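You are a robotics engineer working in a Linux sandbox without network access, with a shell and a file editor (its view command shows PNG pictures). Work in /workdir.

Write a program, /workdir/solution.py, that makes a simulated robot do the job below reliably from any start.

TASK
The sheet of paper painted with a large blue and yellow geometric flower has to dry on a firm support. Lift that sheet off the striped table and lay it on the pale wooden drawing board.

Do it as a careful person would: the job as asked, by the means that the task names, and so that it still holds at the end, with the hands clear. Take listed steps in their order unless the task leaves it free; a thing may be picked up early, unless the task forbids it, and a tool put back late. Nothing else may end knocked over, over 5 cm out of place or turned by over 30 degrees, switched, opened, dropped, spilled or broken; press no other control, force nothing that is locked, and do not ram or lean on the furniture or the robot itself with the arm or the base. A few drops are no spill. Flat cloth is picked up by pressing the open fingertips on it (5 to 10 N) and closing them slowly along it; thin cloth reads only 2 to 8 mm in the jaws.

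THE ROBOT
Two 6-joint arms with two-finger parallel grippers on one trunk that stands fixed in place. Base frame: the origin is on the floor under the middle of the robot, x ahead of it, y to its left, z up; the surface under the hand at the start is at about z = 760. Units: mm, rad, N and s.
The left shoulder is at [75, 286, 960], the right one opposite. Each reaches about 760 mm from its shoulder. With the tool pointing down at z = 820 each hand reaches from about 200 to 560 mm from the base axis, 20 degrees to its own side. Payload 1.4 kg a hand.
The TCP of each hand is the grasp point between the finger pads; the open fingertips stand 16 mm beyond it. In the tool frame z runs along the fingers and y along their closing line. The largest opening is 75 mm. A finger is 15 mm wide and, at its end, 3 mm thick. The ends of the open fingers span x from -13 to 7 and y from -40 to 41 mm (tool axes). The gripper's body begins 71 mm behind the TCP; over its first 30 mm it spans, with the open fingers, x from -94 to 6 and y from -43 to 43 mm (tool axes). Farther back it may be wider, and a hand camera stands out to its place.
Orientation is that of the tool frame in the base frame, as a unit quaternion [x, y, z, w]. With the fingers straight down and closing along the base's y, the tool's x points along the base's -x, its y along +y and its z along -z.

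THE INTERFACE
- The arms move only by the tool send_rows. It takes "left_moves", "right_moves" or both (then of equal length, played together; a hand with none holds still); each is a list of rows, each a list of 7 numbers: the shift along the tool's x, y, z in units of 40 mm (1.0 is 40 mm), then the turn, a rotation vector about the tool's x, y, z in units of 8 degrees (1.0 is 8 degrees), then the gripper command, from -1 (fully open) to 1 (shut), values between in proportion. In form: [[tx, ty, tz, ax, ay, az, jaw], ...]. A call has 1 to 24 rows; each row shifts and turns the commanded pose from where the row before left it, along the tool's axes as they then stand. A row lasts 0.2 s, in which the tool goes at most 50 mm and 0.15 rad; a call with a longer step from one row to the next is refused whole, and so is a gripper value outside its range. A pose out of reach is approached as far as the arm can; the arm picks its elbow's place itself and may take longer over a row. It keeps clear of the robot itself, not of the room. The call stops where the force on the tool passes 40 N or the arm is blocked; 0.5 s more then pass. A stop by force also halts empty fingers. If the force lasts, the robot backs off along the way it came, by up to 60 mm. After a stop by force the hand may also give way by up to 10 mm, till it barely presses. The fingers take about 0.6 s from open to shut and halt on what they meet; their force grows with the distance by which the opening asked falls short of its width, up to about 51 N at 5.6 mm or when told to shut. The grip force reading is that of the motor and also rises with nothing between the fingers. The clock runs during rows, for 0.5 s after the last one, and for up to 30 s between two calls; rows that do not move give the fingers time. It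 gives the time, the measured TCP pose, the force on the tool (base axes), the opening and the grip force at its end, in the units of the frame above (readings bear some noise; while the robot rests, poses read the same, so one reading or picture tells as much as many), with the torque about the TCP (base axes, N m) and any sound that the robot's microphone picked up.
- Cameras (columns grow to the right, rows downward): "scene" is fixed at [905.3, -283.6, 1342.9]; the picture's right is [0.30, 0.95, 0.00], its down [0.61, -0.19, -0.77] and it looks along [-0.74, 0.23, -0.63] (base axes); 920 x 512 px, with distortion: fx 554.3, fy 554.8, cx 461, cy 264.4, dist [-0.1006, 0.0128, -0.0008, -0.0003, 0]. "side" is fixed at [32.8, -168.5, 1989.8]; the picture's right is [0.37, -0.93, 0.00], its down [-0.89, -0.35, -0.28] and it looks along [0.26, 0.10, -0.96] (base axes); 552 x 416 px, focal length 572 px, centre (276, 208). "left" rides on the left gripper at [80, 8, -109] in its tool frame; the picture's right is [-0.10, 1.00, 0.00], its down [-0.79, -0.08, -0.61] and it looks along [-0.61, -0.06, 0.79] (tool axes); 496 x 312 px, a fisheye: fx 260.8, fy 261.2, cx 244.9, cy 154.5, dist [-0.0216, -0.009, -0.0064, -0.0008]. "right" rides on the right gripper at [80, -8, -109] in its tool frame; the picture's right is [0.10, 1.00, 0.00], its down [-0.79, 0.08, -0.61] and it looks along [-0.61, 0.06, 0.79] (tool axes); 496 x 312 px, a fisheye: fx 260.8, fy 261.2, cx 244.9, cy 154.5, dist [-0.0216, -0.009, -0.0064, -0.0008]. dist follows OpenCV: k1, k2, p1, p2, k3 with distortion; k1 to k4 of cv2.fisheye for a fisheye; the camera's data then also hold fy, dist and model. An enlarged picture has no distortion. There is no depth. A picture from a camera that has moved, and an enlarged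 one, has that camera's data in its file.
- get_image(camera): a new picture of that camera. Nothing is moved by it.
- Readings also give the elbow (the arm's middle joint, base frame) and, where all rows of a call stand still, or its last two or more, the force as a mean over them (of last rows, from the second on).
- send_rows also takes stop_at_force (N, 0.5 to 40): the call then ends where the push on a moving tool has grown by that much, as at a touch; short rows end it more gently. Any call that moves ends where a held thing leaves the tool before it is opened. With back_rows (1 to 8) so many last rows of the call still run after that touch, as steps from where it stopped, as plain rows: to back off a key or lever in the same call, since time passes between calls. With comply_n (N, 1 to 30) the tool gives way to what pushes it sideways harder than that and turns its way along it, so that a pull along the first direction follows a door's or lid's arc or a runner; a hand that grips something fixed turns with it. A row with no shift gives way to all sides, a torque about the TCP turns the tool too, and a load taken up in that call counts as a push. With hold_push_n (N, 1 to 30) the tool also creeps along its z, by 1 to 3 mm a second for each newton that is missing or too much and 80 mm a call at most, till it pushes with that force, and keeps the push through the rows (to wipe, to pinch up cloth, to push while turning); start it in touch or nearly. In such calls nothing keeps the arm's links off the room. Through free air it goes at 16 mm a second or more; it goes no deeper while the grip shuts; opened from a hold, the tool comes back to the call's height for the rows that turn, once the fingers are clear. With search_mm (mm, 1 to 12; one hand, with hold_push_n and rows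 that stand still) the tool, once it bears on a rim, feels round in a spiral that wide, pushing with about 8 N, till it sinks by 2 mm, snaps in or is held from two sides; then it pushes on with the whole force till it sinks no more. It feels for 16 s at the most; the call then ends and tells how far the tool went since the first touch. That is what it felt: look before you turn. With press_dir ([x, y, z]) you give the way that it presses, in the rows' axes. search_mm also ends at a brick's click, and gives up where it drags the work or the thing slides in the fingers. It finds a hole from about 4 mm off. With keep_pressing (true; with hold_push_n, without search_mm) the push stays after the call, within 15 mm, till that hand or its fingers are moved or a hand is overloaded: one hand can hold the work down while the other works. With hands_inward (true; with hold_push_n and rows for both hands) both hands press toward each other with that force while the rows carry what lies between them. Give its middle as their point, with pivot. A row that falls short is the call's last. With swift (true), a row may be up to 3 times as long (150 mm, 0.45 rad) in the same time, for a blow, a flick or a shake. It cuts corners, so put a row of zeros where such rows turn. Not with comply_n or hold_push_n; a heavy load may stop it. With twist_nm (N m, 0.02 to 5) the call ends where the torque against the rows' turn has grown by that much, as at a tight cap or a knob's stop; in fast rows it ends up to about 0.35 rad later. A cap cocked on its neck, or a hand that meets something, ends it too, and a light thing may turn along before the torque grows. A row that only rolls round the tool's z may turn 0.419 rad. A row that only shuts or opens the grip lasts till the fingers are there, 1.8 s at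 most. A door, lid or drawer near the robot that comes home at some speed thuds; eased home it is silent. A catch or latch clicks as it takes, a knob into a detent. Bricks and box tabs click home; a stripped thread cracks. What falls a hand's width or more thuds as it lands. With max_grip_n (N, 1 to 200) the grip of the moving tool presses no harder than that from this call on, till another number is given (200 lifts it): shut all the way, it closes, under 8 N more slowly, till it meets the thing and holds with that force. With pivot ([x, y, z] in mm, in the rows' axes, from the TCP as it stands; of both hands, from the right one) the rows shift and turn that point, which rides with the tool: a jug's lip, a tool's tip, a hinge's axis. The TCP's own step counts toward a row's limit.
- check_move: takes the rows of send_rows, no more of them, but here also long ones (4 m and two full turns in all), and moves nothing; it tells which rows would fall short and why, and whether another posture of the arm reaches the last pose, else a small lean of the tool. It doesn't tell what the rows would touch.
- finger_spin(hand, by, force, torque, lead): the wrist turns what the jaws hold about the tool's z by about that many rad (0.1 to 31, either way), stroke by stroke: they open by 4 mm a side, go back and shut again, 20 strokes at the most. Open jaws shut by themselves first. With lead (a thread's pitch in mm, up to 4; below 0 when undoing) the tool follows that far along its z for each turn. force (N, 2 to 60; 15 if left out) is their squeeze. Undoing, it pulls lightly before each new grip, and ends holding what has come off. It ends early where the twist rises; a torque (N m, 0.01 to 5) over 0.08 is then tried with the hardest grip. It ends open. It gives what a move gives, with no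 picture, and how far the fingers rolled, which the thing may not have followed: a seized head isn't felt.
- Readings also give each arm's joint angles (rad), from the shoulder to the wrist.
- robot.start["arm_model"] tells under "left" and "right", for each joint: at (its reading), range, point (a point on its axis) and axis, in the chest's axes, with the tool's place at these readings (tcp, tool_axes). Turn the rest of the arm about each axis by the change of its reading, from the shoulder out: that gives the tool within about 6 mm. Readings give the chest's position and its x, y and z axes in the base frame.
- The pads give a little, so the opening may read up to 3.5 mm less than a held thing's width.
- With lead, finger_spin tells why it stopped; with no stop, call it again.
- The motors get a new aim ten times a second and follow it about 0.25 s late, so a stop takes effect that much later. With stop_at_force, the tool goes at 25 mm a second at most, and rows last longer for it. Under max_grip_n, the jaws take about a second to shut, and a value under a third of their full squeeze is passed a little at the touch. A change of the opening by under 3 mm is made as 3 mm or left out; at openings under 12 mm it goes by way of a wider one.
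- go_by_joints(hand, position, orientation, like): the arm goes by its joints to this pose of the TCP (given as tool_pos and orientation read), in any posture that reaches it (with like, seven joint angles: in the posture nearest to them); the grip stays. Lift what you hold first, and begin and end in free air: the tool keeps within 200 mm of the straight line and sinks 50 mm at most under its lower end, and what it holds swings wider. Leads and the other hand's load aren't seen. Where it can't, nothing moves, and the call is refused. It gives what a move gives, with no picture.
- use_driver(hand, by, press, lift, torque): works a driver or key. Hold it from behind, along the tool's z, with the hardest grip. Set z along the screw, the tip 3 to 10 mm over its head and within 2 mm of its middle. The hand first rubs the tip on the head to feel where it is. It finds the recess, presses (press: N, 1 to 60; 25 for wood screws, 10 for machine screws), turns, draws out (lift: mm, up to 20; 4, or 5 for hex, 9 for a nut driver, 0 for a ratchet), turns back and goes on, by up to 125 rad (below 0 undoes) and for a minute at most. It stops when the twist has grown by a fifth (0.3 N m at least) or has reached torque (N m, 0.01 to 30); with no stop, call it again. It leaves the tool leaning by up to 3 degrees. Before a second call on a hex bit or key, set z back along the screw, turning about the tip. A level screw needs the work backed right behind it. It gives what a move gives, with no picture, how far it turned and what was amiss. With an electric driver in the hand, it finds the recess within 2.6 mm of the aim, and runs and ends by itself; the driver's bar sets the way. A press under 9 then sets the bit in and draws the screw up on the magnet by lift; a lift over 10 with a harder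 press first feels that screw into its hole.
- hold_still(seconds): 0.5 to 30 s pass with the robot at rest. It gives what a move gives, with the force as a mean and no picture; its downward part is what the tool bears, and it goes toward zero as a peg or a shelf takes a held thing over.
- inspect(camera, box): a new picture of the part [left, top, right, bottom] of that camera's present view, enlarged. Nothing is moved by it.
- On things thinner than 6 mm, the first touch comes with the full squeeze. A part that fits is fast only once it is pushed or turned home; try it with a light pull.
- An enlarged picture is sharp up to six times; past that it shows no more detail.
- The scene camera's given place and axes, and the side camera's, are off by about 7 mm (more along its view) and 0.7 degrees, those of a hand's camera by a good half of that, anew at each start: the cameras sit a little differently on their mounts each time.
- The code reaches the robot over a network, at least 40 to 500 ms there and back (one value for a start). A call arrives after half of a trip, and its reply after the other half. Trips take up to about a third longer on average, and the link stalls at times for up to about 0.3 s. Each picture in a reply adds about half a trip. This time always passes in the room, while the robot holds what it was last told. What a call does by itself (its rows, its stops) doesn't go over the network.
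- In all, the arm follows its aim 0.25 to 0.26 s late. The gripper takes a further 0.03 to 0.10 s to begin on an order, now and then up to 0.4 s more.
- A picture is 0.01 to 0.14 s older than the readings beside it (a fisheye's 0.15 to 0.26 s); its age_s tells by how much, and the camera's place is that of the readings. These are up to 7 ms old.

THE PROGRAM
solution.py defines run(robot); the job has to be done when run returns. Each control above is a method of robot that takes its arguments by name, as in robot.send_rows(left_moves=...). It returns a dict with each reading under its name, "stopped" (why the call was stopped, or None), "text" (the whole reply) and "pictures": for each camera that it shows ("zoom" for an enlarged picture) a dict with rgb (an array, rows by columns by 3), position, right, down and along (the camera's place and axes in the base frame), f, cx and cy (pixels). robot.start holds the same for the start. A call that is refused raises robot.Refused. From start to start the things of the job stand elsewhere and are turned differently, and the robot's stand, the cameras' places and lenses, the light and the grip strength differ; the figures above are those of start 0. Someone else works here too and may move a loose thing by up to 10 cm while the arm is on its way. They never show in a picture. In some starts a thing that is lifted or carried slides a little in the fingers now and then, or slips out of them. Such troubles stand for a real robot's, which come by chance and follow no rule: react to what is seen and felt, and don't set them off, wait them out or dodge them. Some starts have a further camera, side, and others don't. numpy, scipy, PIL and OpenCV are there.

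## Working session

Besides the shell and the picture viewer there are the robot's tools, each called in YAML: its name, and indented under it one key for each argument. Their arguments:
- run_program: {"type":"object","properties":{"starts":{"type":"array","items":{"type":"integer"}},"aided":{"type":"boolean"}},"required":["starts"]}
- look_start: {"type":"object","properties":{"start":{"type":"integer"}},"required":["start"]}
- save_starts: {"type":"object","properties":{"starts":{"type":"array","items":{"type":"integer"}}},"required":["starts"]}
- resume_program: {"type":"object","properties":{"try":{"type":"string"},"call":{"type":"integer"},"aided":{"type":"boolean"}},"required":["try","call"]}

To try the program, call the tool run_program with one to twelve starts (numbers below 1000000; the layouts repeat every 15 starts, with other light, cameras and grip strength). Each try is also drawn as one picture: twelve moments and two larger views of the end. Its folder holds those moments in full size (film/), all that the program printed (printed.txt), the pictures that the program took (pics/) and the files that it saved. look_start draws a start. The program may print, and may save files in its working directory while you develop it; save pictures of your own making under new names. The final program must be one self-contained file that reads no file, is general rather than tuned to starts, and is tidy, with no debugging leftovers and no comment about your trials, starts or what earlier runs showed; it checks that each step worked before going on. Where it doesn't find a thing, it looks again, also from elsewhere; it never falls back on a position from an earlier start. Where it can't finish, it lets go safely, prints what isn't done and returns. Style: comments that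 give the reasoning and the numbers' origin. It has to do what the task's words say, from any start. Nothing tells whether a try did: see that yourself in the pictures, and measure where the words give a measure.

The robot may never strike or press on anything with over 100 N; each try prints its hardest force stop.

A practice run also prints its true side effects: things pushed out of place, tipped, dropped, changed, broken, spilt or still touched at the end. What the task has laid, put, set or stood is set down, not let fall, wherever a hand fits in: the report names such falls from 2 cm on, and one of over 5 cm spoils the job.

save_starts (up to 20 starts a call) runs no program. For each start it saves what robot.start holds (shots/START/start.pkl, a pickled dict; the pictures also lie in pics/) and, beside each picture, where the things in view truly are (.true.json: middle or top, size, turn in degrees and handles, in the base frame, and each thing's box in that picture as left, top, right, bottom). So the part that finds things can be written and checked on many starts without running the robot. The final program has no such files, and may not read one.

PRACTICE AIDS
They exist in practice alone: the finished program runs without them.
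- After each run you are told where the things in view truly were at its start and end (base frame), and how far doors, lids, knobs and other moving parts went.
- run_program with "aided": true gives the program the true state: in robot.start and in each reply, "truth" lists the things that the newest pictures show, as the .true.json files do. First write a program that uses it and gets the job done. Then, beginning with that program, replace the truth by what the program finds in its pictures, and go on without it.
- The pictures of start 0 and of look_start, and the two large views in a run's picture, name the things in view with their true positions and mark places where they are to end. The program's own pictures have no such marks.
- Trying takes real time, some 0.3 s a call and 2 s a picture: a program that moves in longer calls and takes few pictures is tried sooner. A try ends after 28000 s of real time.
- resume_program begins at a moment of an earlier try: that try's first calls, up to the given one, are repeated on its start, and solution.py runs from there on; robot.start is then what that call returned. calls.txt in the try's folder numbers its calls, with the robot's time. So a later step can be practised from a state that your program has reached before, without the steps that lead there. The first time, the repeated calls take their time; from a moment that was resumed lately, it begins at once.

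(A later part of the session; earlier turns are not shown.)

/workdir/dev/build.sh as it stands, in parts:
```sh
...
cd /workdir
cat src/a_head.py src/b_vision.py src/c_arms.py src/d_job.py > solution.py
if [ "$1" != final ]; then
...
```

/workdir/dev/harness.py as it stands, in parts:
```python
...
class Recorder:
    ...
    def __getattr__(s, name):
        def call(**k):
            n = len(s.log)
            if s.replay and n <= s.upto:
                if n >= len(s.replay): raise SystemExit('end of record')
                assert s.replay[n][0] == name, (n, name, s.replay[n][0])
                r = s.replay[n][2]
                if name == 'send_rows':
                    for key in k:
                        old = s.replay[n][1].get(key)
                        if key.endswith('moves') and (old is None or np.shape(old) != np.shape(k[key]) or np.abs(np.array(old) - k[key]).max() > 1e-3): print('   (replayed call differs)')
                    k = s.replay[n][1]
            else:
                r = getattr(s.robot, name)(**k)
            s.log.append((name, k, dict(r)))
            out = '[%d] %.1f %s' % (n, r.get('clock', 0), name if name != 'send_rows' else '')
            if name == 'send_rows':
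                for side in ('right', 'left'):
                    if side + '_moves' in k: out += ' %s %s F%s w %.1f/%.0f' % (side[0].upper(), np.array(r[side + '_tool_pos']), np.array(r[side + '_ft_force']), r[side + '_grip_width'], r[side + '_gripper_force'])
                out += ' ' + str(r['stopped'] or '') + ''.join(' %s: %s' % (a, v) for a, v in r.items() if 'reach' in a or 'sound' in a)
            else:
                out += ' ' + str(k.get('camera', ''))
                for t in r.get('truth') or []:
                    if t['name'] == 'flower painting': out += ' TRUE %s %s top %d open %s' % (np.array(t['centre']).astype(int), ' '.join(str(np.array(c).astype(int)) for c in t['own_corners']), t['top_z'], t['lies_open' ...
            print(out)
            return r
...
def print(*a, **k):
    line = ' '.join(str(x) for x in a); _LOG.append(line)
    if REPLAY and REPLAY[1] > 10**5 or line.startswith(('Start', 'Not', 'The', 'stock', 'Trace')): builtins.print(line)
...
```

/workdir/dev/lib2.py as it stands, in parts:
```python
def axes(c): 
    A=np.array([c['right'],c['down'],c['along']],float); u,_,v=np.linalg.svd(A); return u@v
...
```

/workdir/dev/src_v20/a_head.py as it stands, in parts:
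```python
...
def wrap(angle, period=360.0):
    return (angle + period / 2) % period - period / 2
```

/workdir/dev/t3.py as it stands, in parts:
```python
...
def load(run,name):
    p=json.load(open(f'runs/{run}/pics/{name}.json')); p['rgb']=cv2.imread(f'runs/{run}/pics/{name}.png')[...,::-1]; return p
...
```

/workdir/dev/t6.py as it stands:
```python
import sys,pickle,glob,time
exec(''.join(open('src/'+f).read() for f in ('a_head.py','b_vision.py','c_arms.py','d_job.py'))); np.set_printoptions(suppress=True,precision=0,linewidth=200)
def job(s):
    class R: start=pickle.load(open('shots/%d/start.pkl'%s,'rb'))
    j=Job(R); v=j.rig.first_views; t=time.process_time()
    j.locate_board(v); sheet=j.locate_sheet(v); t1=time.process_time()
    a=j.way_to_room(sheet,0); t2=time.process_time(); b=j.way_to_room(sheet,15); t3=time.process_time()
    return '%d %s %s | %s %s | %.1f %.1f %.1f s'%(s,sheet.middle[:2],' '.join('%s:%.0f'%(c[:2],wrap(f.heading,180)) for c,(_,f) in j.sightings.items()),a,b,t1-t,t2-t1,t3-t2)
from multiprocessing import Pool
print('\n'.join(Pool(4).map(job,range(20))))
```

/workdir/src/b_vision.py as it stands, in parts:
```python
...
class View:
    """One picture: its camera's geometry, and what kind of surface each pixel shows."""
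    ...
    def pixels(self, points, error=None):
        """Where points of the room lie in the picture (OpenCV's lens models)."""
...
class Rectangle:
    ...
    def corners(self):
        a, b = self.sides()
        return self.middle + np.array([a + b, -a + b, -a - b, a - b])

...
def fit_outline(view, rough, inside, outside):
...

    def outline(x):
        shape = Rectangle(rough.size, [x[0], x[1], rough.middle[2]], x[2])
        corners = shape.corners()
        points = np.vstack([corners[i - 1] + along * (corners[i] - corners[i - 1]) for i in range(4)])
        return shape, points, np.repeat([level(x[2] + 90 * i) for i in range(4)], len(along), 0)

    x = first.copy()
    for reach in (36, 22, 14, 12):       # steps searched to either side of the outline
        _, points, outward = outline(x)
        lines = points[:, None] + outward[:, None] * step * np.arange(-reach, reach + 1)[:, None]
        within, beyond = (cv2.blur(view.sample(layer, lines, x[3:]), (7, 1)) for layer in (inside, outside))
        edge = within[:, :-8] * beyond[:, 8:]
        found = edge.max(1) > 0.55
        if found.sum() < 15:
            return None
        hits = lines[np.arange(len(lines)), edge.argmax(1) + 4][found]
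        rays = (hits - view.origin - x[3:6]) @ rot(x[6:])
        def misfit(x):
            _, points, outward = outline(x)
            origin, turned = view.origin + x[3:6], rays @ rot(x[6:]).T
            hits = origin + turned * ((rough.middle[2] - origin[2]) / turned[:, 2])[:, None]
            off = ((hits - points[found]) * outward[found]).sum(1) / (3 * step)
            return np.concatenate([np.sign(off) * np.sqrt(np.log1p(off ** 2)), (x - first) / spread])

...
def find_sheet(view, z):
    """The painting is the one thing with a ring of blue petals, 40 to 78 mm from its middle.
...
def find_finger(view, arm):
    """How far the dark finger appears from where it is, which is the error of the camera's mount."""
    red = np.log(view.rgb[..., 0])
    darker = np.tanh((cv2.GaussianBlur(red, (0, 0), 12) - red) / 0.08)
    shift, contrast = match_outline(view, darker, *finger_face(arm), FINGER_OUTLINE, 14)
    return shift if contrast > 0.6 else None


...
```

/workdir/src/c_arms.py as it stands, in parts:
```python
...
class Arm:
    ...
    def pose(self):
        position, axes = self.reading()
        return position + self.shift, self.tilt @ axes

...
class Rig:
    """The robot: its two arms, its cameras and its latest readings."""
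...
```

View /workdir/dev/m.jpg

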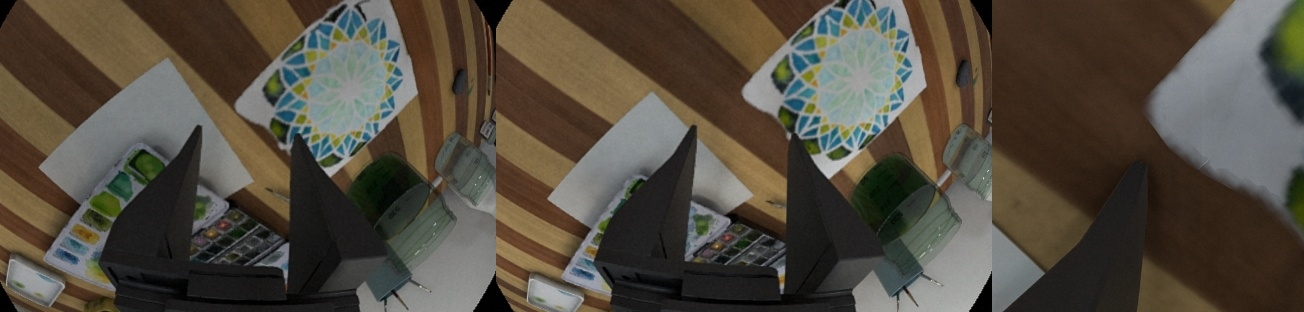

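```bash
cd /workdir; cat > dev/t7.py <<'E'
import sys,pickle
exec(''.join(open('src/'+f).read() for f in ('a_head.py','b_vision.py','c_arms.py')))
L=pickle.load(open('runs/021_start4/rec.pkl','rb'))
ims=[]
for n,(a,k,r) in enumerate(L):
    if a=='send_rows': last=r
    if a=='get_image' and k['camera']=='scene' and n in (3,33,47,53):
        v=View(r['pictures']['scene']); im=r['pictures']['scene']['rgb'].copy()
        p=np.array(last['right_tool_pos']); R=Rotation.from_quat(last['right_orientation']).as_matrix(); w=last['right_grip_width']
        pts=np.array([p+R@[0,w/2,16],p+R@[0,-w/2,16],p+R@[80,-8,-109],p+R@[0,0,-200],last['right_elbow']])
        px=v.pixels(pts); im=np.clip(im*1.8,0,255).astype(np.uint8)
        for q in px: cv2.circle(im,tuple(int(x) for x in q),3,(255,0,0),-1)
        c=px[0].astype(int); x0=np.clip(c[0]-190,0,620); y0=np.clip(c[1]-300,0,172)
        ims.append(im[y0:y0+340,x0:x0+300])
cv2.imwrite('dev/m.jpg',np.hstack(ims)[...,::-1])
E
python3 dev/t7.py; grep -n -i -E 'slip|force|knock|bent' runs/021_start4/calls.txt | head -5 | cut -c1-300; python3 -c "
import pickle;L=pickle.load(open('runs/021_start4/rec.pkl','rb'));print(L[25][2]['text'][:900]); print(L[25][1]['right_moves'][0])"
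```

```text
clock: 31.4
left_tool_pos: [643.0, -73.0, 788.6]
left_orientation: [-0.303, 0.789, -0.488, 0.22]
left_ft_force: [-1.1, 1.9, 0.4]
left_ft_torque: [-0.08, -0.09, -0.04]
left_grip_width: 15.8
left_gripper_force: 0.1
left_joint angles: [0.436, 1.332, 0.0, 1.011, -0.305, 1.262, 1.361]
left_elbow: [310.0, 182.9, 1022.9]
right_tool_pos: [564.7, -152.7, 809.8]
right_orientation: [0.368, 0.797, 0.38, 0.293]
right_ft_force: [-0.8, -1.3, 1.2]
right_ft_torque: [0.04, -0.06, 0.05]
right_grip_width: 44.6
right_gripper_force: 0.2
right_joint angles: [0.115, 0.745, 0.0, 2.011, -0.585, 1.264, 1.143]
right_elbow: [258.0, -276.9, 1153.9]
right joints allow a turn about the tool's z of: [0.873, -3.316]
chest position: [0.0, 0.2, 960.1]
chest axes: [[1.0, 0.0, 0.0], [0.0, 1.0, 0.0], [0.0, 0.0, 1.0]]
stops so far: 1, the hardest at 40 N
stopped in row 1 (right hand): the force on the tool passed its limit at 
[-0.04541913824008535, 0.22065141724502357, -0.05708483954259351, -0.14602185816073446, -0.04434398798513068, -0.032807567361098966, -0.19619047619047603]
```

View /workdir/dev/m.jpg

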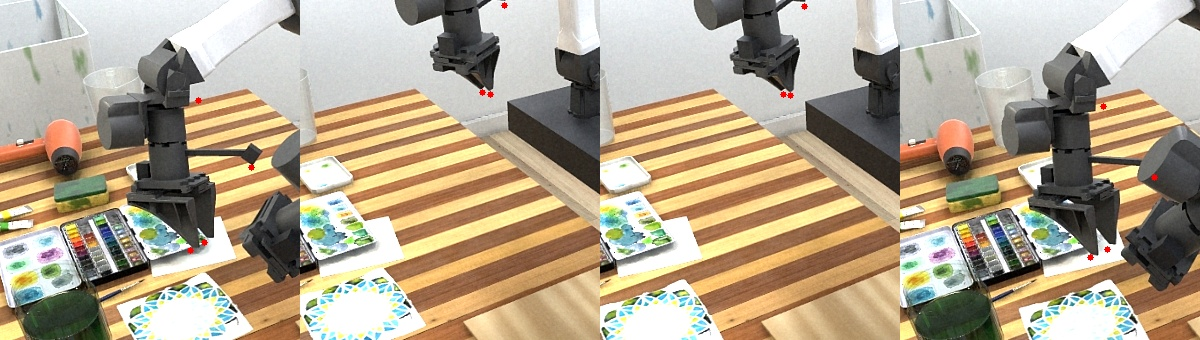

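```bash
cd /workdir; cat > dev/t8.py <<'E'
import sys,pickle
exec(''.join(open('src/'+f).read() for f in ('a_head.py','b_vision.py','c_arms.py'))); np.set_printoptions(suppress=True,precision=1,linewidth=200)
L=pickle.load(open('runs/021_start4/rec.pkl','rb'))
class R: start=L[0][2]
rig=Rig(R); A=rig.arms['right']; ims=[]
for n in (1,51):
    rig.state=L[n][2]; t=rig.first_views['right'].tint
    print('finger',find_finger(View(L[n+1][2]['pictures']['zoom'],A,t),A))
    p=L[n+3][2]['pictures']['right']; v=View(p,A,t)
    print('cam',v.origin,np.array(p['position']),v.axes[2]*100,np.array(p['along'])*100,p.get('age_s'))
    im=p['rgb'].copy()
    for f,col in zip(find_sheet(v,761),((255,0,0),(0,255,0))):
        print(f.middle,round(f.heading),round(f.support),f.error[:3],np.degrees(f.error[3:]))
        c=f.corners(); pts=np.vstack([np.linspace(c[i-1],c[i],20) for i in range(4)])
        cv2.polylines(im,[v.pixels(pts,f.error).astype(np.int32)],True,col,1)
    ims.append(im)
cv2.imwrite('dev/m.jpg',np.hstack(ims)[...,::-1])
E
python3 dev/t8.py
```

```text
finger [ 6.6  7.2 12.3]
cam [ 475.8 -135.4  934.3] [ 476.6 -135.3  935.2] [ 67.8 -17.4 -71.4] [ 68.4 -17.4 -70.9] 0.19
[684.7 -62.9 761. ] 6 32 [ 0.   0.  -8.1] [-2.1 -1.   0. ]
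[651.6 -75.  761. ] 98 42 [  0.1   0.1 -27.9] [-2.9 -2.1 -0. ]
finger [ 7.1  6.2 12. ]
cam [ 473.4 -104.7  931.7] [ 473.1 -104.3  931.9] [ 64.9 -24.6 -72. ] [ 65.1 -24.6 -71.8] 0.198
[680.9 -42.1 761. ] 181 40 [ 0.   0.  -6.9] [-3.4 -0.2 -0. ]
[701.9 -14.7 761. ] 271 38 [-0.  -0.   8.4] [-2.6 -0.3 -0. ]
```

View /workdir/dev/m.jpg

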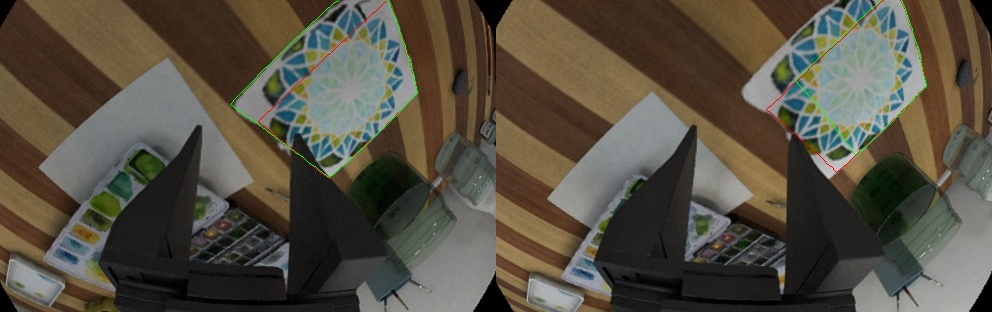

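```bash
cd /workdir; cat > dev/t9.py <<'E'
import sys,pickle
exec(''.join(open('src/'+f).read() for f in ('a_head.py','b_vision.py','c_arms.py'))); np.set_printoptions(suppress=True,precision=1,linewidth=200)
L=pickle.load(open('runs/021_start4/rec.pkl','rb'))
for n,m,C in ((11,10,(575,-157,763)),(14,13,(574,-157,763)),(101,100,(558,-134,763))):
    p=L[n][2]['pictures']['zoom']; v=View(p)
    print(n,L[m][2]['right_tool_pos'],p['position'],v.pixels(np.array([C],float)),p['rgb'].shape,[ (k,p[k]) for k in ('f','cx','cy')])
cv2.imwrite('dev/m.jpg',np.hstack([cv2.resize(L[n][2]['pictures']['zoom']['rgb'],(256,256)) for n in (11,14,61,81,101) if 'zoom' in L[n][2].get('pictures',{})])[...,::-1])
E
python3 dev/t9.py; grep -E '^\[(5[7-9]|6[0-3]|9[7-9])\]' runs/021_start4/log.txt | cut -c1-110 | sed 's/  */ /g'
```

```text
11 [576.3, -141.6, 804.7] [ 479.  -116.6  896.1] [[248.1 242. ]] (496, 496, 3) [('f', 1090.9), ('cx', 430.6), ('cy', 382.5)]
14 [584.8, -140.2, 791.2] [ 487.4 -116.6  882.8] [[217.3 266.4]] (496, 496, 3) [('f', 1090.9), ('cx', 430.6), ('cy', 382.5)]
101 [618.0, -122.6, 815.1] [ 527.5 -103.   917.4] [[-131.4  -72.5]] (496, 496, 3) [('f', 1090.9), ('cx', 430.6), ('cy', 382.5)]
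[57] 79.2 L [655.3 -31.4 795.8] F[-14.8 5.5 4.1] w 15.8/0 
[58] 80.9 L [661.9 -35.3 785.4] F[-7.8 2.3 3.7] w 15.8/0 
[59] 82.2 L [656.6 -35.7 784.7] F[10.3 -3.2 2.2] w 15.5/0 
[60] 83.5 L [655. -34.6 790.9] F[-13.8 5.7 2.7] w 15.8/0 
[61] 85.4 L [651.2 -34.2 799.5] F[14.4 -6.7 -4. ] w 15.8/0 
[62] 86.6 L [645.6 -32.5 855.9] F[-10.4 4.3 -0.7] w 15.8/0 
[63] 87.9 R [ 558.8 -135.5 837.4] F[-1.3 -0.8 -1.5] w 50.8/0 
[97] 132.7 L [648.8 -34.3 794. ] F[-15.4 5.2 2.4] w 15.8/0 
[98] 134.4 L [657.7 -38.1 785.5] F[-1.4 0.7 3.1] w 15.8/0 
[99] 135.7 L [651.6 -39.6 784.1] F[ 6. -1.8 2.8] w 15.5/0 
```

```bash
cd /workdir; python3 - <<'E'
import cv2,glob,numpy as np
fs=sorted(glob.glob('runs/021_start4/film/*')); im=cv2.imread(fs[11]); print(im.shape)
h,w=im.shape[:2]
c=lambda i: cv2.resize(np.clip(cv2.imread(fs[i])[int(.17*h):int(.75*h),int(.13*w):int(.47*w)]*1.7,0,255).astype(np.uint8),(440,420),interpolation=cv2.INTER_CUBIC)
cv2.imwrite('dev/m.jpg',np.hstack([c(2),c(11)]))
E
tail -5 runs/021_start4/calls.txt | cut -c1-200; python3 -c "
import pickle,numpy as np;L=pickle.load(open('runs/021_start4/rec.pkl','rb'));print(L[100][2]['text'][-420:]); print(np.round(L[100][1]['right_moves'],2)); print(L[101][2]['text'][-200:])"
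```

```text
(400, 640, 3)
99 135.7 s send_rows
100 137.2 s send_rows
101 137.3 s inspect
102 138.8 s send_rows
103 140.2 s send_rows
orce: [-10.4, -2.9, 3.7]
right_ft_torque: [-0.12, 0.08, -0.05]
right_grip_width: 50.8
right_gripper_force: 0.1
right_joint angles: [0.176, 1.311, 0.0, 0.468, 1.025, 1.325, 1.011]
right_elbow: [331.1, -252.0, 1028.0]
right joints allow a turn about the tool's z of: [1.047, 0.0]
chest position: [-0.1, 0.2, 960.1]
chest axes: [[1.0, 0.0, 0.0001], [0.0, 1.0, 0.0], [-0.0001, 0.0, 1.0]]
stops so far: 1, the hardest at 40 N
[[-0.17  0.22  0.32 -0.03  0.13 -0.11 -0.33]
 [-0.18  0.21  0.32 -0.03  0.13 -0.11 -0.33]
 [-0.19  0.21  0.31 -0.03  0.13 -0.11 -0.33]
 [-0.2   0.21  0.31 -0.03  0.13 -0.11 -0.33]]
4.18 times; it has an f, cx and cy of its own
```

View /workdir/dev/m.jpg

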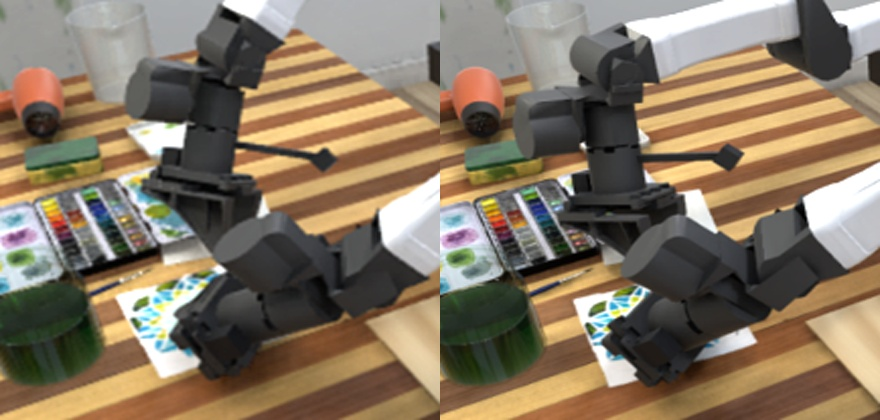

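```bash
cd /workdir; python3 - <<'E'
p='src/b_vision.py'; s=open(p).read()
s=s.replace("""    for reach in (36, 22, 14, 12):       # steps searched to either side of the outline
""","""    # Steps searched to either side of the outline, and how far off an edge point still counts in full.
    for reach, slack in ((60, 24), (40, 12), (22, 6), (14, 3), (12, 3)):
""")
s=s.replace(".sum(1) / (3 * step)",".sum(1) / step")
s=s.replace("""            return np.concatenate([np.sign(off) * np.sqrt(np.log1p(off ** 2)), (x - first) / spread])""",
"""            off = np.sign(off) * np.sqrt(np.log1p((off / slack) ** 2)) * slack / 3
            return np.concatenate([off, (x - first) / spread])""")
open(p,'w').write(s)
E
cat > dev/t4.py <<'E'
import sys,pickle,glob
src=''.join(open('src/'+f).read() for f in ('a_head.py','b_vision.py','c_arms.py'))
exec(src); np.set_printoptions(suppress=True,precision=0,linewidth=200)
def job(a):
    d,which=a
    L=pickle.load(open(d+'/rec.pkl','rb'))
    class R: start=L[0][2]
    rig=Rig(R); A=rig.arms['right']
    ns=[n for n in range(1,len(L)-1) if L[n][0]=='inspect' and L[n+1][0]=='get_image']
    if which>=len(ns): return ''
    n=ns[which]; rig.state=L[n-1][2]
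    f=find_finger(View(L[n][2]['pictures']['zoom'],A,rig.first_views['right'].tint),A)
    if f is not None: A.camera_at-=f@A.pose()[1]
    out=d[5:].replace('start',''); tc=[t for t in L[n][2]['truth'] if t['name']=='flower painting'][0]['centre']
    for name,k,r in L[n+1:n+5]:
        if name=='get_image' and k['camera'] in('right','left'):
            c=k['camera']; fits=find_sheet(View(r['pictures'][c],rig.arms[c],rig.first_views[c].tint),761)
            good=[f for f in fits if abs(wrap(f.heading,180))<45]
            if not good: out+='|none'; continue
            fit=good[0]
            out+='|%.0f,%.0f h%.0f z%.0f t%.0f s%s'%(*(fit.middle[:2]-tc[:2]),wrap(fit.heading,180),fit.error[2],np.degrees(np.linalg.norm(fit.error[3:])),'/'.join(str(round(a.support)) for a in [fit]+[f for f in fits if f is not fit]))
    return out
from multiprocessing import Pool
print('\n'.join(filter(None,Pool(4).map(job,[(d,w) for d in sys.argv[1:] for w in ((0,1,2) if '021_start4' in d else (0,))]))))
E
python3 dev/t4.py runs/019* runs/020* runs/021_start4 | paste - -; python3 dev/t6.py | cut -d'|' -f1 | paste - - -
```

```text
019_3|-3,-8 h1 z18 t1 s40/44|-8,-3 h2 z-1 t2 s42/38	019_5|2,13 h2 z7 t2 s41/35|7,-4 h4 z8 t4 s42/33
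019_7|-16,-6 h3 z6 t3 s43/40|-11,8 h2 z1 t4 s45/39	020_0|1,-13 h-6 z1 t1 s43/35|none
020_1|-8,-7 h1 z4 t1 s38/29|-3,0 h-0 z6 t1 s44/39	020_10|-10,2 h2 z20 t4 s38/44|-3,3 h1 z0 t5 s44/39
020_11|-14,7 h3 z4 t3 s42/32|-8,-4 h-1 z5 t1 s41/37	020_12|-3,1 h3 z1 t3 s40/36|2,4 h3 z7 t1 s44/19
020_13|-13,-4 h3 z7 t2 s40/35|0,4 h5 z6 t4 s44/28	020_14|-3,12 h3 z25 t6 s34/37|9,-3 h1 z15 t2 s43/25
020_2|-26,9 h4 z8 t5 s38/36|2,-3 h1 z9 t1 s42/40	020_4|-16,-1 h1 z5 t6 s43/46|-12,-7 h-0 z8 t4 s45/28
020_6|-4,-2 h1 z21 t3 s39/37|-8,6 h4 z-2 t5 s42/37	020_8|-19,-3 h1 z-3 t4 s44/33|-16,-10 h1 z8 t4 s41/19
020_9|-16,4 h0 z6 t4 s36/34|-19,-3 h-1 z1 t5 s43/27	021_4|-17,-1 h1 z8 t5 s43/45|-9,-4 h-1 z11 t5 s53/35
021_4|-16,2 h-4 z5 t6 s40/48|-10,-4 h-7 z11 t5 s54/37	021_4|-17,3 h-4 z4 t5 s42/50|-10,-4 h-7 z10 t5 s52/29
0 [ 594. -102.] sc:3 ri:-6 	1 [598. -69.] sc:3 ri:1 si:3 	2 [586. -71.] sc:3 ri:7 si:3 
3 [637. -71.] sc:2 si:2 	4 [626. -77.] sc:3 ri:1 si:2 	5 [591. -72.] sc:2 ri:2 si:2 
6 [591. -70.] sc:2 ri:1 si:2 	7 [533. -75.] sc:2 ri:4 si:2 	8 [583. -64.] sc:2 ri:-0 si:2 
9 [584. -75.] sc:2 ri:3 si:1 	10 [ 582. -120.] sc:2 ri:2 le:6 si:2 	11 [633. -53.] sc:2 si:2 
12 [639. -74.] sc:2 ri:3 si:2 	13 [544. -71.] sc:2 ri:3 	14 [592. -17.] sc:3 ri:5 si:1 
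15 [ 588. -101.] sc:2 si:3 	16 [585. -68.] sc:2 ri:-0 si:3 	17 [583. -63.] sc:2 ri:5 si:2 
18 [641. -61.] sc:2 ri:0 	19 [630. -69.] sc:3 ri:1 	
```

```bash
cd /workdir; ls; wc -l src/*; cat src/a_head.py src/b_vision.py
```

```text
__pycache__
dev
pics
runs
shots
solution.py
src
start0
   43 src/a_head.py
  287 src/b_vision.py
  187 src/c_arms.py
  353 src/d_job.py
  870 total
import cv2
import numpy as np
from scipy.optimize import least_squares
from scipy.spatial.transform import Rotation

# Lengths are in mm and forces in N; angles are in degrees unless marked rad.
TABLE_Z = 760.0                      # the surface under the hands, as given
BOARD_Z = TABLE_Z + 6.0              # the drawing board is 6 mm plywood
SHEET_SIZE = (148.0, 166.0)          # both sizes measured in rectified pictures
BOARD_SIZE = (360.0, 270.0)
WORK_AREA = (130.0, 820.0, -400.0, 500.0)   # x, x, y, y: the table within reach
UP = np.array([0.0, 0.0, 1.0])


class Trouble(Exception):
    """A step did not work; the text says which."""


def rot(vector):
    return Rotation.from_rotvec(np.asarray(vector, float)).as_matrix()


def rotvec(matrix):
    return Rotation.from_matrix(matrix).as_rotvec()


def level(heading):
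    """The horizontal unit vector with this heading."""
    return np.array([np.cos(np.radians(heading)), np.sin(np.radians(heading)), 0.0])


def heading_of(vector):
    return np.degrees(np.arctan2(vector[1], vector[0]))


def flat(vector):
    return np.array([vector[0], vector[1], 0.0])


def wrap(angle, period=360.0):
    return (angle + period / 2) % period - period / 2


# ---------------------------------------------------------------- seeing

def camera_axes(picture):
    return Rotation.from_matrix([picture["right"], picture["down"], picture["along"]]).as_matrix()


class View:
    """One picture: its camera's geometry, and what kind of surface each pixel shows."""

    def __init__(self, picture, arm=None, tint=None):
        self.lens = picture
        self.on_hand = arm is not None
        self.origin, self.axes = arm.camera() if arm else (np.array(picture["position"]), camera_axes(picture))
        self.rgb = cv2.GaussianBlur(picture["rgb"].astype(np.float32), (0, 0), 0.8) + 3

        # Ratios of colours do not change in shadow. Counted from the table's own
        # log(blue / red), which takes out the camera's colour cast, the board lies
        # at about 0.3, white paper at 0.75 and the blue petals above 1.
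        red, green, blue = np.moveaxis(self.rgb, 2, 0)
        bluish, greenish = np.log(blue / red), np.log(green / red)
        spots = grid(WORK_AREA, 10.0, TABLE_Z)
        seen = self.sample(np.dstack([bluish, red]), spots).reshape(-1, 2)
        wood = seen[seen[:, 0] < -0.3]
        if len(wood) < 50:
            wood = np.array([[-0.75, 100.0]])    # the table under white light
        self.tint = np.percentile(wood[:, 0], 25) if tint is None else tint
        brightness = np.median(wood[:, 1])
        blueness = bluish - self.tint
        # In all wood, log(green / red) is at most a third of log(blue / red);
        # yellow and green paint lie 0.3 above that line.
        paint = greenish - bluish / 3 > 0.2
        lit = blue > 0.7 * brightness            # the grey robot stays under 0.55
        is_wood = (blueness < 0.52) & ~paint
        is_board = is_wood & (blueness > 0.19) & (red > 0.7 * brightness)
        self.wood = is_wood.astype(np.float32)
        self.board = is_board.astype(np.float32)
        self.table = (is_wood & (blueness <= 0.19)).astype(np.float32)
        self.paper = (((blueness >= 0.52) & lit) | paint).astype(np.float32)
        self.petals = ((blueness > 1.0) & lit).astype(np.float32)

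    def pixels(self, points, error=None):
        """Where points of the room lie in the picture (OpenCV's lens models)."""
        origin, axes = self.origin, self.axes
        if error is not None:
            origin, axes = origin + error[:3], axes @ rot(error[3:]).T
        x, y, z = np.moveaxis((points - origin) @ axes.T, -1, 0)
        k = self.lens.get("dist")
        if self.lens.get("model") == "fisheye":
            radius = np.hypot(x, y) + 1e-9
            angle = np.arctan2(radius, z)
            scale = angle * np.polyval([*k[::-1], 1], angle ** 2) / radius
            u, v, valid = x * scale, y * scale, angle < 1.1
        else:
            u, v = x / np.maximum(z, 1), y / np.maximum(z, 1)
            r2 = u * u + v * v
            valid = (z > 1) & (r2 < 1.5)
            if k is not None:
                scale = np.polyval([k[4], k[1], k[0], 1], r2)
                u, v = (u * scale + 2 * k[2] * u * v + k[3] * (r2 + 2 * u * u),
                        v * scale + 2 * k[3] * u * v + k[2] * (r2 + 2 * v * v))
        f = self.lens["f"]
        found = np.stack([self.lens["cx"] + f * u, self.lens["cy"] + self.lens.get("fy", f) * v], -1)
        return np.where(valid[..., None], found, -1e4)

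    def sample(self, layer, points, error=None):
        """A layer's values at a 2-D array of points; 0 where they are out of view."""
        return cv2.remap(layer, self.pixels(points, error).astype(np.float32), None, cv2.INTER_LINEAR)


def grid(area, step, z):
    x, y = np.meshgrid(np.arange(area[0], area[1], step), np.arange(area[2], area[3], step), indexing="ij")
    return np.dstack([x, y, np.full(x.shape, z)])


class Rectangle:
    """A flat thing as found: middle, heading of its first side, and how sure these are."""

    def __init__(self, size, middle, heading):
        self.size, self.middle, self.heading = size, np.array(middle, float), heading
        self.covariance = None           # of x, y and heading
        self.error = None                # the shift and turn that the camera seems to be off by
        self.support = 0.0               # edge points that bear it out, less the fit's misfit

    def sides(self):
        return level(self.heading) * self.size[0] / 2, level(self.heading + 90) * self.size[1] / 2

    def corners(self):
        a, b = self.sides()
        return self.middle + np.array([a + b, -a + b, -a - b, a - b])

    def margin(self, points):
        """How far each point lies inside the outline; negative outside."""
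        return np.minimum(*(self.size[i] / 2 - np.abs((points - self.middle) @ level(self.heading + 90 * i))
                            for i in (0, 1)))

    def shifted(self, shift):
        return Rectangle(self.size, self.middle + shift, self.heading)

    def onto(self, other):
        """The turn about the vertical that lays this outline along another finding of the same thing."""
        return rot(UP * np.radians(wrap(other.heading - self.heading, 180)))


def best_rectangle(evidence, spots, size, step):
    """The rectangle that covers the most evidence, and the mean evidence under it."""
    reach = int(np.hypot(*size) / 2 / step) + 1
    offsets = grid([-reach, reach + 1] * 2, 1, 0) * step
    best, most = None, -np.inf
    for heading in range(0, 180, 5):
        kernel = ((np.abs(offsets @ level(heading)) < size[0] / 2)
                  & (np.abs(offsets @ level(heading + 90)) < size[1] / 2)).astype(np.float32)
        cover = cv2.filter2D(evidence, -1, kernel / kernel.sum(), borderType=cv2.BORDER_CONSTANT)
        index = np.unravel_index(cover.argmax(), cover.shape)
        if cover[index] > most:
            best, most = Rectangle(size, spots[index], heading), cover[index]
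    return best, most


def fit_outline(view, rough, inside, outside):
    """Fits a rectangle of known size to the edges in one picture.

    The camera's own error is fitted along with it, held to its stated size: 7 mm
    and 0.7 degrees for a fixed camera, about 10 mm and 3.5 degrees on a hand. So a
    hand's picture also tells how high and how tilted that hand truly is.
    """
    shift, turn = (10.0, np.radians(3.5)) if view.on_hand else (7.0, np.radians(0.7))
    spread = np.array([200.0, 200.0, 45.0] + [shift] * 3 + [turn] * 3)
    first = np.array([*rough.middle[:2], rough.heading, 0, 0, 0, 0, 0, 0], float)
    along = np.linspace(0.06, 0.94, 20)[:, None]
    step = max(rough.size) / 200         # about the size of a pixel on the thing

    def outline(x):
        shape = Rectangle(rough.size, [x[0], x[1], rough.middle[2]], x[2])
        corners = shape.corners()
        points = np.vstack([corners[i - 1] + along * (corners[i] - corners[i - 1]) for i in range(4)])
        return shape, points, np.repeat([level(x[2] + 90 * i) for i in range(4)], len(along), 0)

    x = first.copy()
    # Steps searched to either side of the outline, and how far off an edge point still counts in full.
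    for reach, slack in ((60, 24), (40, 12), (22, 6), (14, 3), (12, 3)):
        _, points, outward = outline(x)
        lines = points[:, None] + outward[:, None] * step * np.arange(-reach, reach + 1)[:, None]
        within, beyond = (cv2.blur(view.sample(layer, lines, x[3:]), (7, 1)) for layer in (inside, outside))
        edge = within[:, :-8] * beyond[:, 8:]
        found = edge.max(1) > 0.55
        if found.sum() < 15:
            return None
        hits = lines[np.arange(len(lines)), edge.argmax(1) + 4][found]
        rays = (hits - view.origin - x[3:6]) @ rot(x[6:])

        def misfit(x):
            _, points, outward = outline(x)
            origin, turned = view.origin + x[3:6], rays @ rot(x[6:]).T
            hits = origin + turned * ((rough.middle[2] - origin[2]) / turned[:, 2])[:, None]
            off = ((hits - points[found]) * outward[found]).sum(1) / step
            off = np.sign(off) * np.sqrt(np.log1p((off / slack) ** 2)) * slack / 3
            return np.concatenate([off, (x - first) / spread])

        result = least_squares(misfit, x, x_scale=spread)
        x = result.x
    agree = np.zeros(len(found), bool)
    agree[found] = np.abs(result.fun[:found.sum()]) < 1
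    per_side = agree.reshape(4, -1).sum(1)
    if min(per_side[0] + per_side[2], per_side[1] + per_side[3]) < 6 or agree.sum() < 0.7 * found.sum():
        return None
    shape = outline(x)[0]
    shape.covariance = np.linalg.inv(result.jac.T @ result.jac)[:3, :3]
    shape.error, shape.support = x[3:], agree.sum() - result.cost
    return shape


def find_board(view):
    spots = grid(WORK_AREA, 5.0, BOARD_Z)
    rough, cover = best_rectangle(view.sample(view.board - view.table, spots), spots, BOARD_SIZE, 5.0)
    fit = fit_outline(view, rough, view.board, view.table) if cover > 0.25 else None
    return [fit] if fit else []


def find_sheet(view, z):
    """The painting is the one thing with a ring of blue petals, 40 to 78 mm from its middle.

    It is so nearly square that one camera can confuse its long and short sides,
    so this gives a fit for each way round.
    """
    step = 3.0
    spots = grid(WORK_AREA, step, z)
    offsets = grid([-28, 29] * 2, 1, 0) * step
    radius = np.linalg.norm(offsets, axis=2)
    sector = (np.arctan2(offsets[..., 1], offsets[..., 0]) % (2 * np.pi) // (np.pi / 6)).astype(int)
    petals = view.sample(view.petals, spots)
    ring = np.zeros(petals.shape, np.float32)
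    for i in range(12):                  # each twelfth of the ring counts once, however blue it is
        kernel = ((radius > 40) & (radius < 78) & (sector == i)).astype(np.float32)
        ring += np.minimum(cv2.filter2D(petals, -1, kernel / kernel.sum()) / 0.25, 1) / 12
    # Its middle is pale, which tells it from the blots and pans of the paint box.
    kernel = (radius < 30).astype(np.float32)
    ring *= cv2.filter2D(view.sample(view.paper - view.petals, spots), -1, kernel / kernel.sum())
    row, column = np.unravel_index(ring.argmax(), ring.shape)
    if ring[row, column] < 0.55:
        return []
    near = spots[max(row - 40, 0):row + 41, max(column - 40, 0):column + 41]
    rough, _ = best_rectangle(view.sample(view.paper - view.wood, near), near, SHEET_SIZE, step)
    turned = Rectangle(SHEET_SIZE, rough.middle, rough.heading + 90)
    return list(filter(None, (fit_outline(view, shape, view.paper, view.wood) for shape in (rough, turned))))


def agreeing(fits, expected=None):
    """Of several cameras' fits, the set that agrees and is borne out by the most edge points.

    A heading known from before counts as 20 points, the length of one side.
    """
    def like(one):
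        return {camera: fit for camera, found in fits.items() for fit in found
                if np.linalg.norm(fit.middle - one.middle) < 60 and abs(wrap(fit.heading - one.heading, 180)) < 15}

    def support(group):
        as_before = expected is not None and all(abs(wrap(fit.heading - expected, 180)) < 20 for fit in group.values())
        return sum(fit.support for fit in group.values()) + 20 * as_before

    return max((like(one) for found in fits.values() for one in found), key=support, default={})


def combine(fits):
    """The mean of several fits, each weighted by its certainty."""
    first = fits[0]
    weight, total = np.zeros((3, 3)), np.zeros(3)
    for fit in fits:
        offset = np.array([*(fit.middle - first.middle)[:2], wrap(fit.heading - first.heading, 180)])
        weight += np.linalg.inv(fit.covariance)
        total += np.linalg.solve(fit.covariance, offset)
    x, y, turn = np.linalg.solve(weight, total)
    return Rectangle(first.size, first.middle + [x, y, 0], first.heading + turn)


def match_outline(view, layer, origin, plane, outline, reach, step=0.25):
    """Slides an open outline over a plane to where a layer is high just inside it and low just outside.

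    Gives the shift and the contrast reached there.
    """
    outline = np.array(outline, float)
    low, high = outline.min(0) - 3, outline.max(0) + 3
    inside, band = np.zeros((2, *np.round((high - low) / step).astype(int)), np.uint8)
    line = [np.round((outline - low) / step).astype(np.int32)[:, ::-1]]
    cv2.fillPoly(inside, line, 1)
    cv2.polylines(band, line, False, 1, int(4 / step))
    within, beyond = band * inside, band * (1 - inside)
    kernel = (within / within.sum() - beyond / beyond.sum()).astype(np.float32)
    area = (low[0] - reach, high[0] + reach, low[1] - reach, high[1] + reach)
    values = view.sample(layer, origin + grid(area, step, 0)[..., :2] @ plane)
    contrast = cv2.matchTemplate(values, kernel, cv2.TM_CCORR)
    index = np.unravel_index(contrast.argmax(), contrast.shape)
    return (np.array(index) * step - reach) @ plane, contrast[index]


# The lower finger as the hand's camera sees it, drawn on the finger's near face
# (tool x = 6.5): mm from the pad along y, and from the finger's end along z.
FINGER_OUTLINE = np.array([(-12, -38), (-7.1, -26), (-2.6, 0), (0, 0), (2, -11), (3.9, -28), (4.7, -38)])


def finger_face(arm):
    position, axes = arm.pose()
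    return position + axes @ [6.5, -arm.opening / 2, 16], axes.T[1:]


def find_finger(view, arm):
    """How far the dark finger appears from where it is, which is the error of the camera's mount."""
    red = np.log(view.rgb[..., 0])
    darker = np.tanh((cv2.GaussianBlur(red, (0, 0), 12) - red) / 0.08)
    shift, contrast = match_outline(view, darker, *finger_face(arm), FINGER_OUTLINE, 14)
    return shift if contrast > 0.6 else None


def find_corner(view, arm, near, heading, reach):
    """The point where two edges of the sheet meet, looked for in the level plane through near."""
    paper = 1 - 2 * view.wood
    origin, plane = finger_face(arm)
    cv2.fillPoly(paper, [view.pixels(origin + FINGER_OUTLINE @ plane).astype(np.int32)], 0)
    plane = np.array([level(heading - 45), level(heading + 45)])
    shift, contrast = match_outline(view, paper, near, plane, [(22, 0), (0, 0), (0, 22)], reach)
    if contrast < 0.95:                  # the frayed corner reaches 1 to 1.3, a single straight edge 0.9
        return None
    # A corner may be worn lopsided; what counts is the middle of its first few millimetres.
    offsets = grid((2.5, 5, -9, 9.1), 0.25, 0)[..., :2]
    covered = view.sample(paper, near + shift + offsets @ [level(heading), level(heading + 90)]) > 0
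    return near + shift + level(heading + 90) * (offsets[covered, 1].mean() if covered.any() else 0)
```

```bash
cd /workdir; cat src/c_arms.py
```

```text
# ---------------------------------------------------------------- moving

# The joints are springs with friction. Both sets of figures were measured by
# comparing commanded and read joint angles, in free air and pressing on the table.
JOINT_STIFFNESS = np.array([80, 80, 80, 10, 10, 10]) * 1000.0     # N mm per rad
JOINT_FRICTION = np.array([6, 12, 10, 10, 8, 6]) / 1000.0         # rad of lag
ROW_TIME, ROW_SHIFT, ROW_TURN = 0.2, 40.0, 0.13                   # s; within 50 mm and 0.15 rad


class Arm:
    """One arm, used with its hand on its side, so that one finger lies under the other."""

    def __init__(self, rig, side, roll):
        self.rig, self.side, self.roll = rig, side, roll
        model = rig.state["arm_model"][side]
        chest = np.array(rig.state["chest position"])
        to_base = np.array(rig.state["chest axes"])
        limits = np.array(model["range"])
        self.free = limits[:, 1] > limits[:, 0]
        self.limits = limits[self.free]
        self.first_angles = np.array(model["at"])[self.free]
        self.pivots = chest + np.array(model["point"])[self.free] @ to_base
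        self.hinges = np.array(model["axis"])[self.free] @ to_base
        self.first_position = chest + model["tcp"] @ to_base
        self.first_axes = Rotation.from_matrix((model["tool_axes"] @ to_base).T).as_matrix()
        self.aim = self.reading()        # rows count from the commanded pose, so it is kept track of
        self.opening = 75.0
        self.shift, self.tilt = np.zeros(3), np.eye(3)    # what the readings have been found to be off by
        picture = rig.state["pictures"][side]
        position, axes = self.aim
        self.camera_at = (picture["position"] - position) @ axes      # both in tool axes
        self.camera_axes = camera_axes(picture) @ axes

    def reading(self):
        state = self.rig.state
        return (np.array(state[self.side + "_tool_pos"], float),
                Rotation.from_quat(state[self.side + "_orientation"]).as_matrix())

    def pose(self):
        position, axes = self.reading()
        return position + self.shift, self.tilt @ axes

    def camera(self):
        position, axes = self.pose()
        return position + axes @ self.camera_at, self.camera_axes @ axes.T

    def correct(self, view, fit, sheet):
        """Corrects the readings so that the fit in this hand's picture falls on the sheet as known.

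        The readings are up to 6 degrees off. The fit itself gives the height and the tilt;
        its place and heading, set against the sheet's, give the rest.
        """
        turn, swing = rot(fit.error[3:]), fit.onto(sheet)
        position = view.origin + fit.error[:3] + turn @ (self.pose()[0] - view.origin)
        self.shift = sheet.middle + swing @ (position - fit.middle) - self.reading()[0]
        self.tilt = swing @ turn @ self.tilt

    def forget_correction(self):
        self.shift, self.tilt = np.zeros(3), np.eye(3)

    def lever(self, opening):
        """The lower finger's lowest edge, in tool axes: the finger is 3 mm thick and ends at z = 16."""
        return np.array([1.5, -np.sign(self.roll) * (opening / 2 + 3), 16.0])

    def tip(self):
        position, axes = self.pose()
        return position + axes @ self.lever(self.opening)

    def posture(self, heading, lean, skew=0.0):
        """Fingers leaning from the vertical to point along heading, then skewed in the plane of the pads."""
        turns = Rotation.from_euler("ZYZ", [heading, 180 - lean, self.roll], degrees=True)
        return turns.as_matrix() @ rot([0, -np.radians(skew), 0])

    def forward(self, angles):
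        """The tool's position, axes and Jacobian at these joint angles."""
        turn, shift, pivots, hinges = np.eye(3), np.zeros(3), [], []
        for pivot, hinge, change in zip(self.pivots, self.hinges, angles - self.first_angles):
            pivots.append(turn @ pivot + shift)
            hinges.append(turn @ hinge)
            turn = turn @ rot(hinge * change)
            shift = pivots[-1] - turn @ pivot
        position = turn @ self.first_position + shift
        return position, turn @ self.first_axes, np.hstack([np.cross(hinges, position - pivots), hinges]).T

    def inverse(self, position, axes):
        """Joint angles for a pose, near the present ones; None where it is out of reach."""
        angles = np.array(self.rig.state[self.side + "_joint angles"])[self.free]
        weight = np.array([1, 1, 1, 200, 200, 200.0])    # a radian counts as the hand's length
        for _ in range(80):
            at, turned, jacobian = self.forward(angles)
            miss = weight * np.concatenate([position - at, rotvec(axes @ turned.T)])
            if np.linalg.norm(miss) < 0.02:
                return angles
            jacobian = weight[:, None] * jacobian
            step = np.linalg.solve(jacobian.T @ jacobian + 25 * np.eye(6), jacobian.T @ miss)
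            angles = np.clip(angles + step / max(1, np.abs(step).max() / 0.3), *self.limits.T)
        return None

    def angles_for(self, tip, axes, opening):
        return self.inverse(tip - axes @ self.lever(opening) - self.shift, self.tilt.T @ axes)

    def reaches(self, *places):
        """Whether the fingertip gets to all these (tip, axes) with 0.15 rad to spare in each joint."""
        for tip, axes in places:
            angles = self.angles_for(tip, axes, self.opening)
            if angles is None or np.abs(angles[:, None] - self.limits).min() < 0.15:
                return False
        return True

    def goal(self, tip, axes, opening=None, push=np.zeros(3)):
        """The command that brings the lower fingertip to rest at tip, bearing there with the force push.

        Each joint is sent past its angle by its friction and by what the load will bend it.
        """
        opening = self.opening if opening is None else opening
        now, then = self.inverse(*self.reading()), self.angles_for(tip, axes, opening)
        if now is None or then is None:
            raise Trouble(f"the {self.side} hand cannot reach {np.round(tip)}")
        torque = self.forward(then)[2].T @ np.concatenate([push, np.cross(axes @ self.lever(opening), push)])
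        sent = then + JOINT_FRICTION * np.clip((then - now) / 0.004, -1, 1) + torque / JOINT_STIFFNESS
        return (self, *self.forward(sent)[:2], opening)

    def width(self):
        return self.rig.state[self.side + "_grip_width"]

    def grip(self, opening):
        """The command that moves the fingers alone."""
        return (self, *self.aim, opening)

    def rows(self, position, axes, opening, count):
        turn = rotvec(self.aim[1].T @ axes) / count
        rows = []
        for i in range(count):
            shift = (position - self.aim[0]) @ self.aim[1] @ rot(turn * i) / count
            jaws = self.opening + (opening - self.opening) * (i + 1) / count
            rows.append([float(x) for x in (*shift / 40, *turn / np.radians(8), 1 - 2 * jaws / 75)])
        return rows


class Rig:
    """The robot: its two arms, its cameras and its latest readings."""

    def __init__(self, robot):
        self.robot, self.state = robot, robot.start
        # Rolled this way, the hands' cameras stand out on the side where the two hands face each other.
        self.arms = {"right": Arm(self, "right", 90), "left": Arm(self, "left", -90)}
        self.first_views = {camera: View(picture, self.arms.get(camera))
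                            for camera, picture in robot.start["pictures"].items()}

    def look(self, camera, box=None):
        if box is None:
            picture = self.robot.get_image(camera=camera)["pictures"][camera]
        else:
            picture = self.robot.inspect(camera=camera, box=box)["pictures"]["zoom"]
        return View(picture, self.arms.get(camera), self.first_views[camera].tint)

    def move(self, *goals, seconds=ROW_TIME):
        """Takes the hands straight to their goals, together, in no less than this time."""
        count = round(seconds / ROW_TIME)
        for arm, position, axes, _ in goals:
            count = max(count, np.linalg.norm(position - arm.aim[0]) / ROW_SHIFT,
                        np.linalg.norm(rotvec(arm.aim[1].T @ axes)) / ROW_TURN)
        count = int(np.ceil(count))
        rows = {goal[0].side + "_moves": goal[0].rows(*goal[1:], count) for goal in goals}
        for arm, position, axes, opening in goals:
            arm.aim, arm.opening = (position, axes), opening
        for first in range(0, count, 24):
            self.state = self.robot.send_rows(**{name: part[first:first + 24] for name, part in rows.items()})
            if self.state["stopped"]:
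                for arm in self.arms.values():           # a stop makes the measured pose the commanded one
                    arm.aim = arm.reading()
                raise Trouble(self.state["stopped"])

    def touch_down(self, arm, spot, axes):
        """Lowers a fingertip, 6 mm at a time, until it bears on the surface at spot.

        The force reading is mostly friction. But in free air the tip follows within 2 or 3 mm,
        so a reading 4.5 mm above the goal means contact, and tells the surface's height.
        """
        for depth in range(6, 37, 6):
            self.move(arm.goal(spot - UP * depth, axes), seconds=1.0)
            if arm.tip()[2] > spot[2] - depth + 4.5:
                arm.shift[2] += spot[2] - arm.tip()[2]
                return
        raise Trouble(f"the {arm.side} fingertip meets no surface")
```

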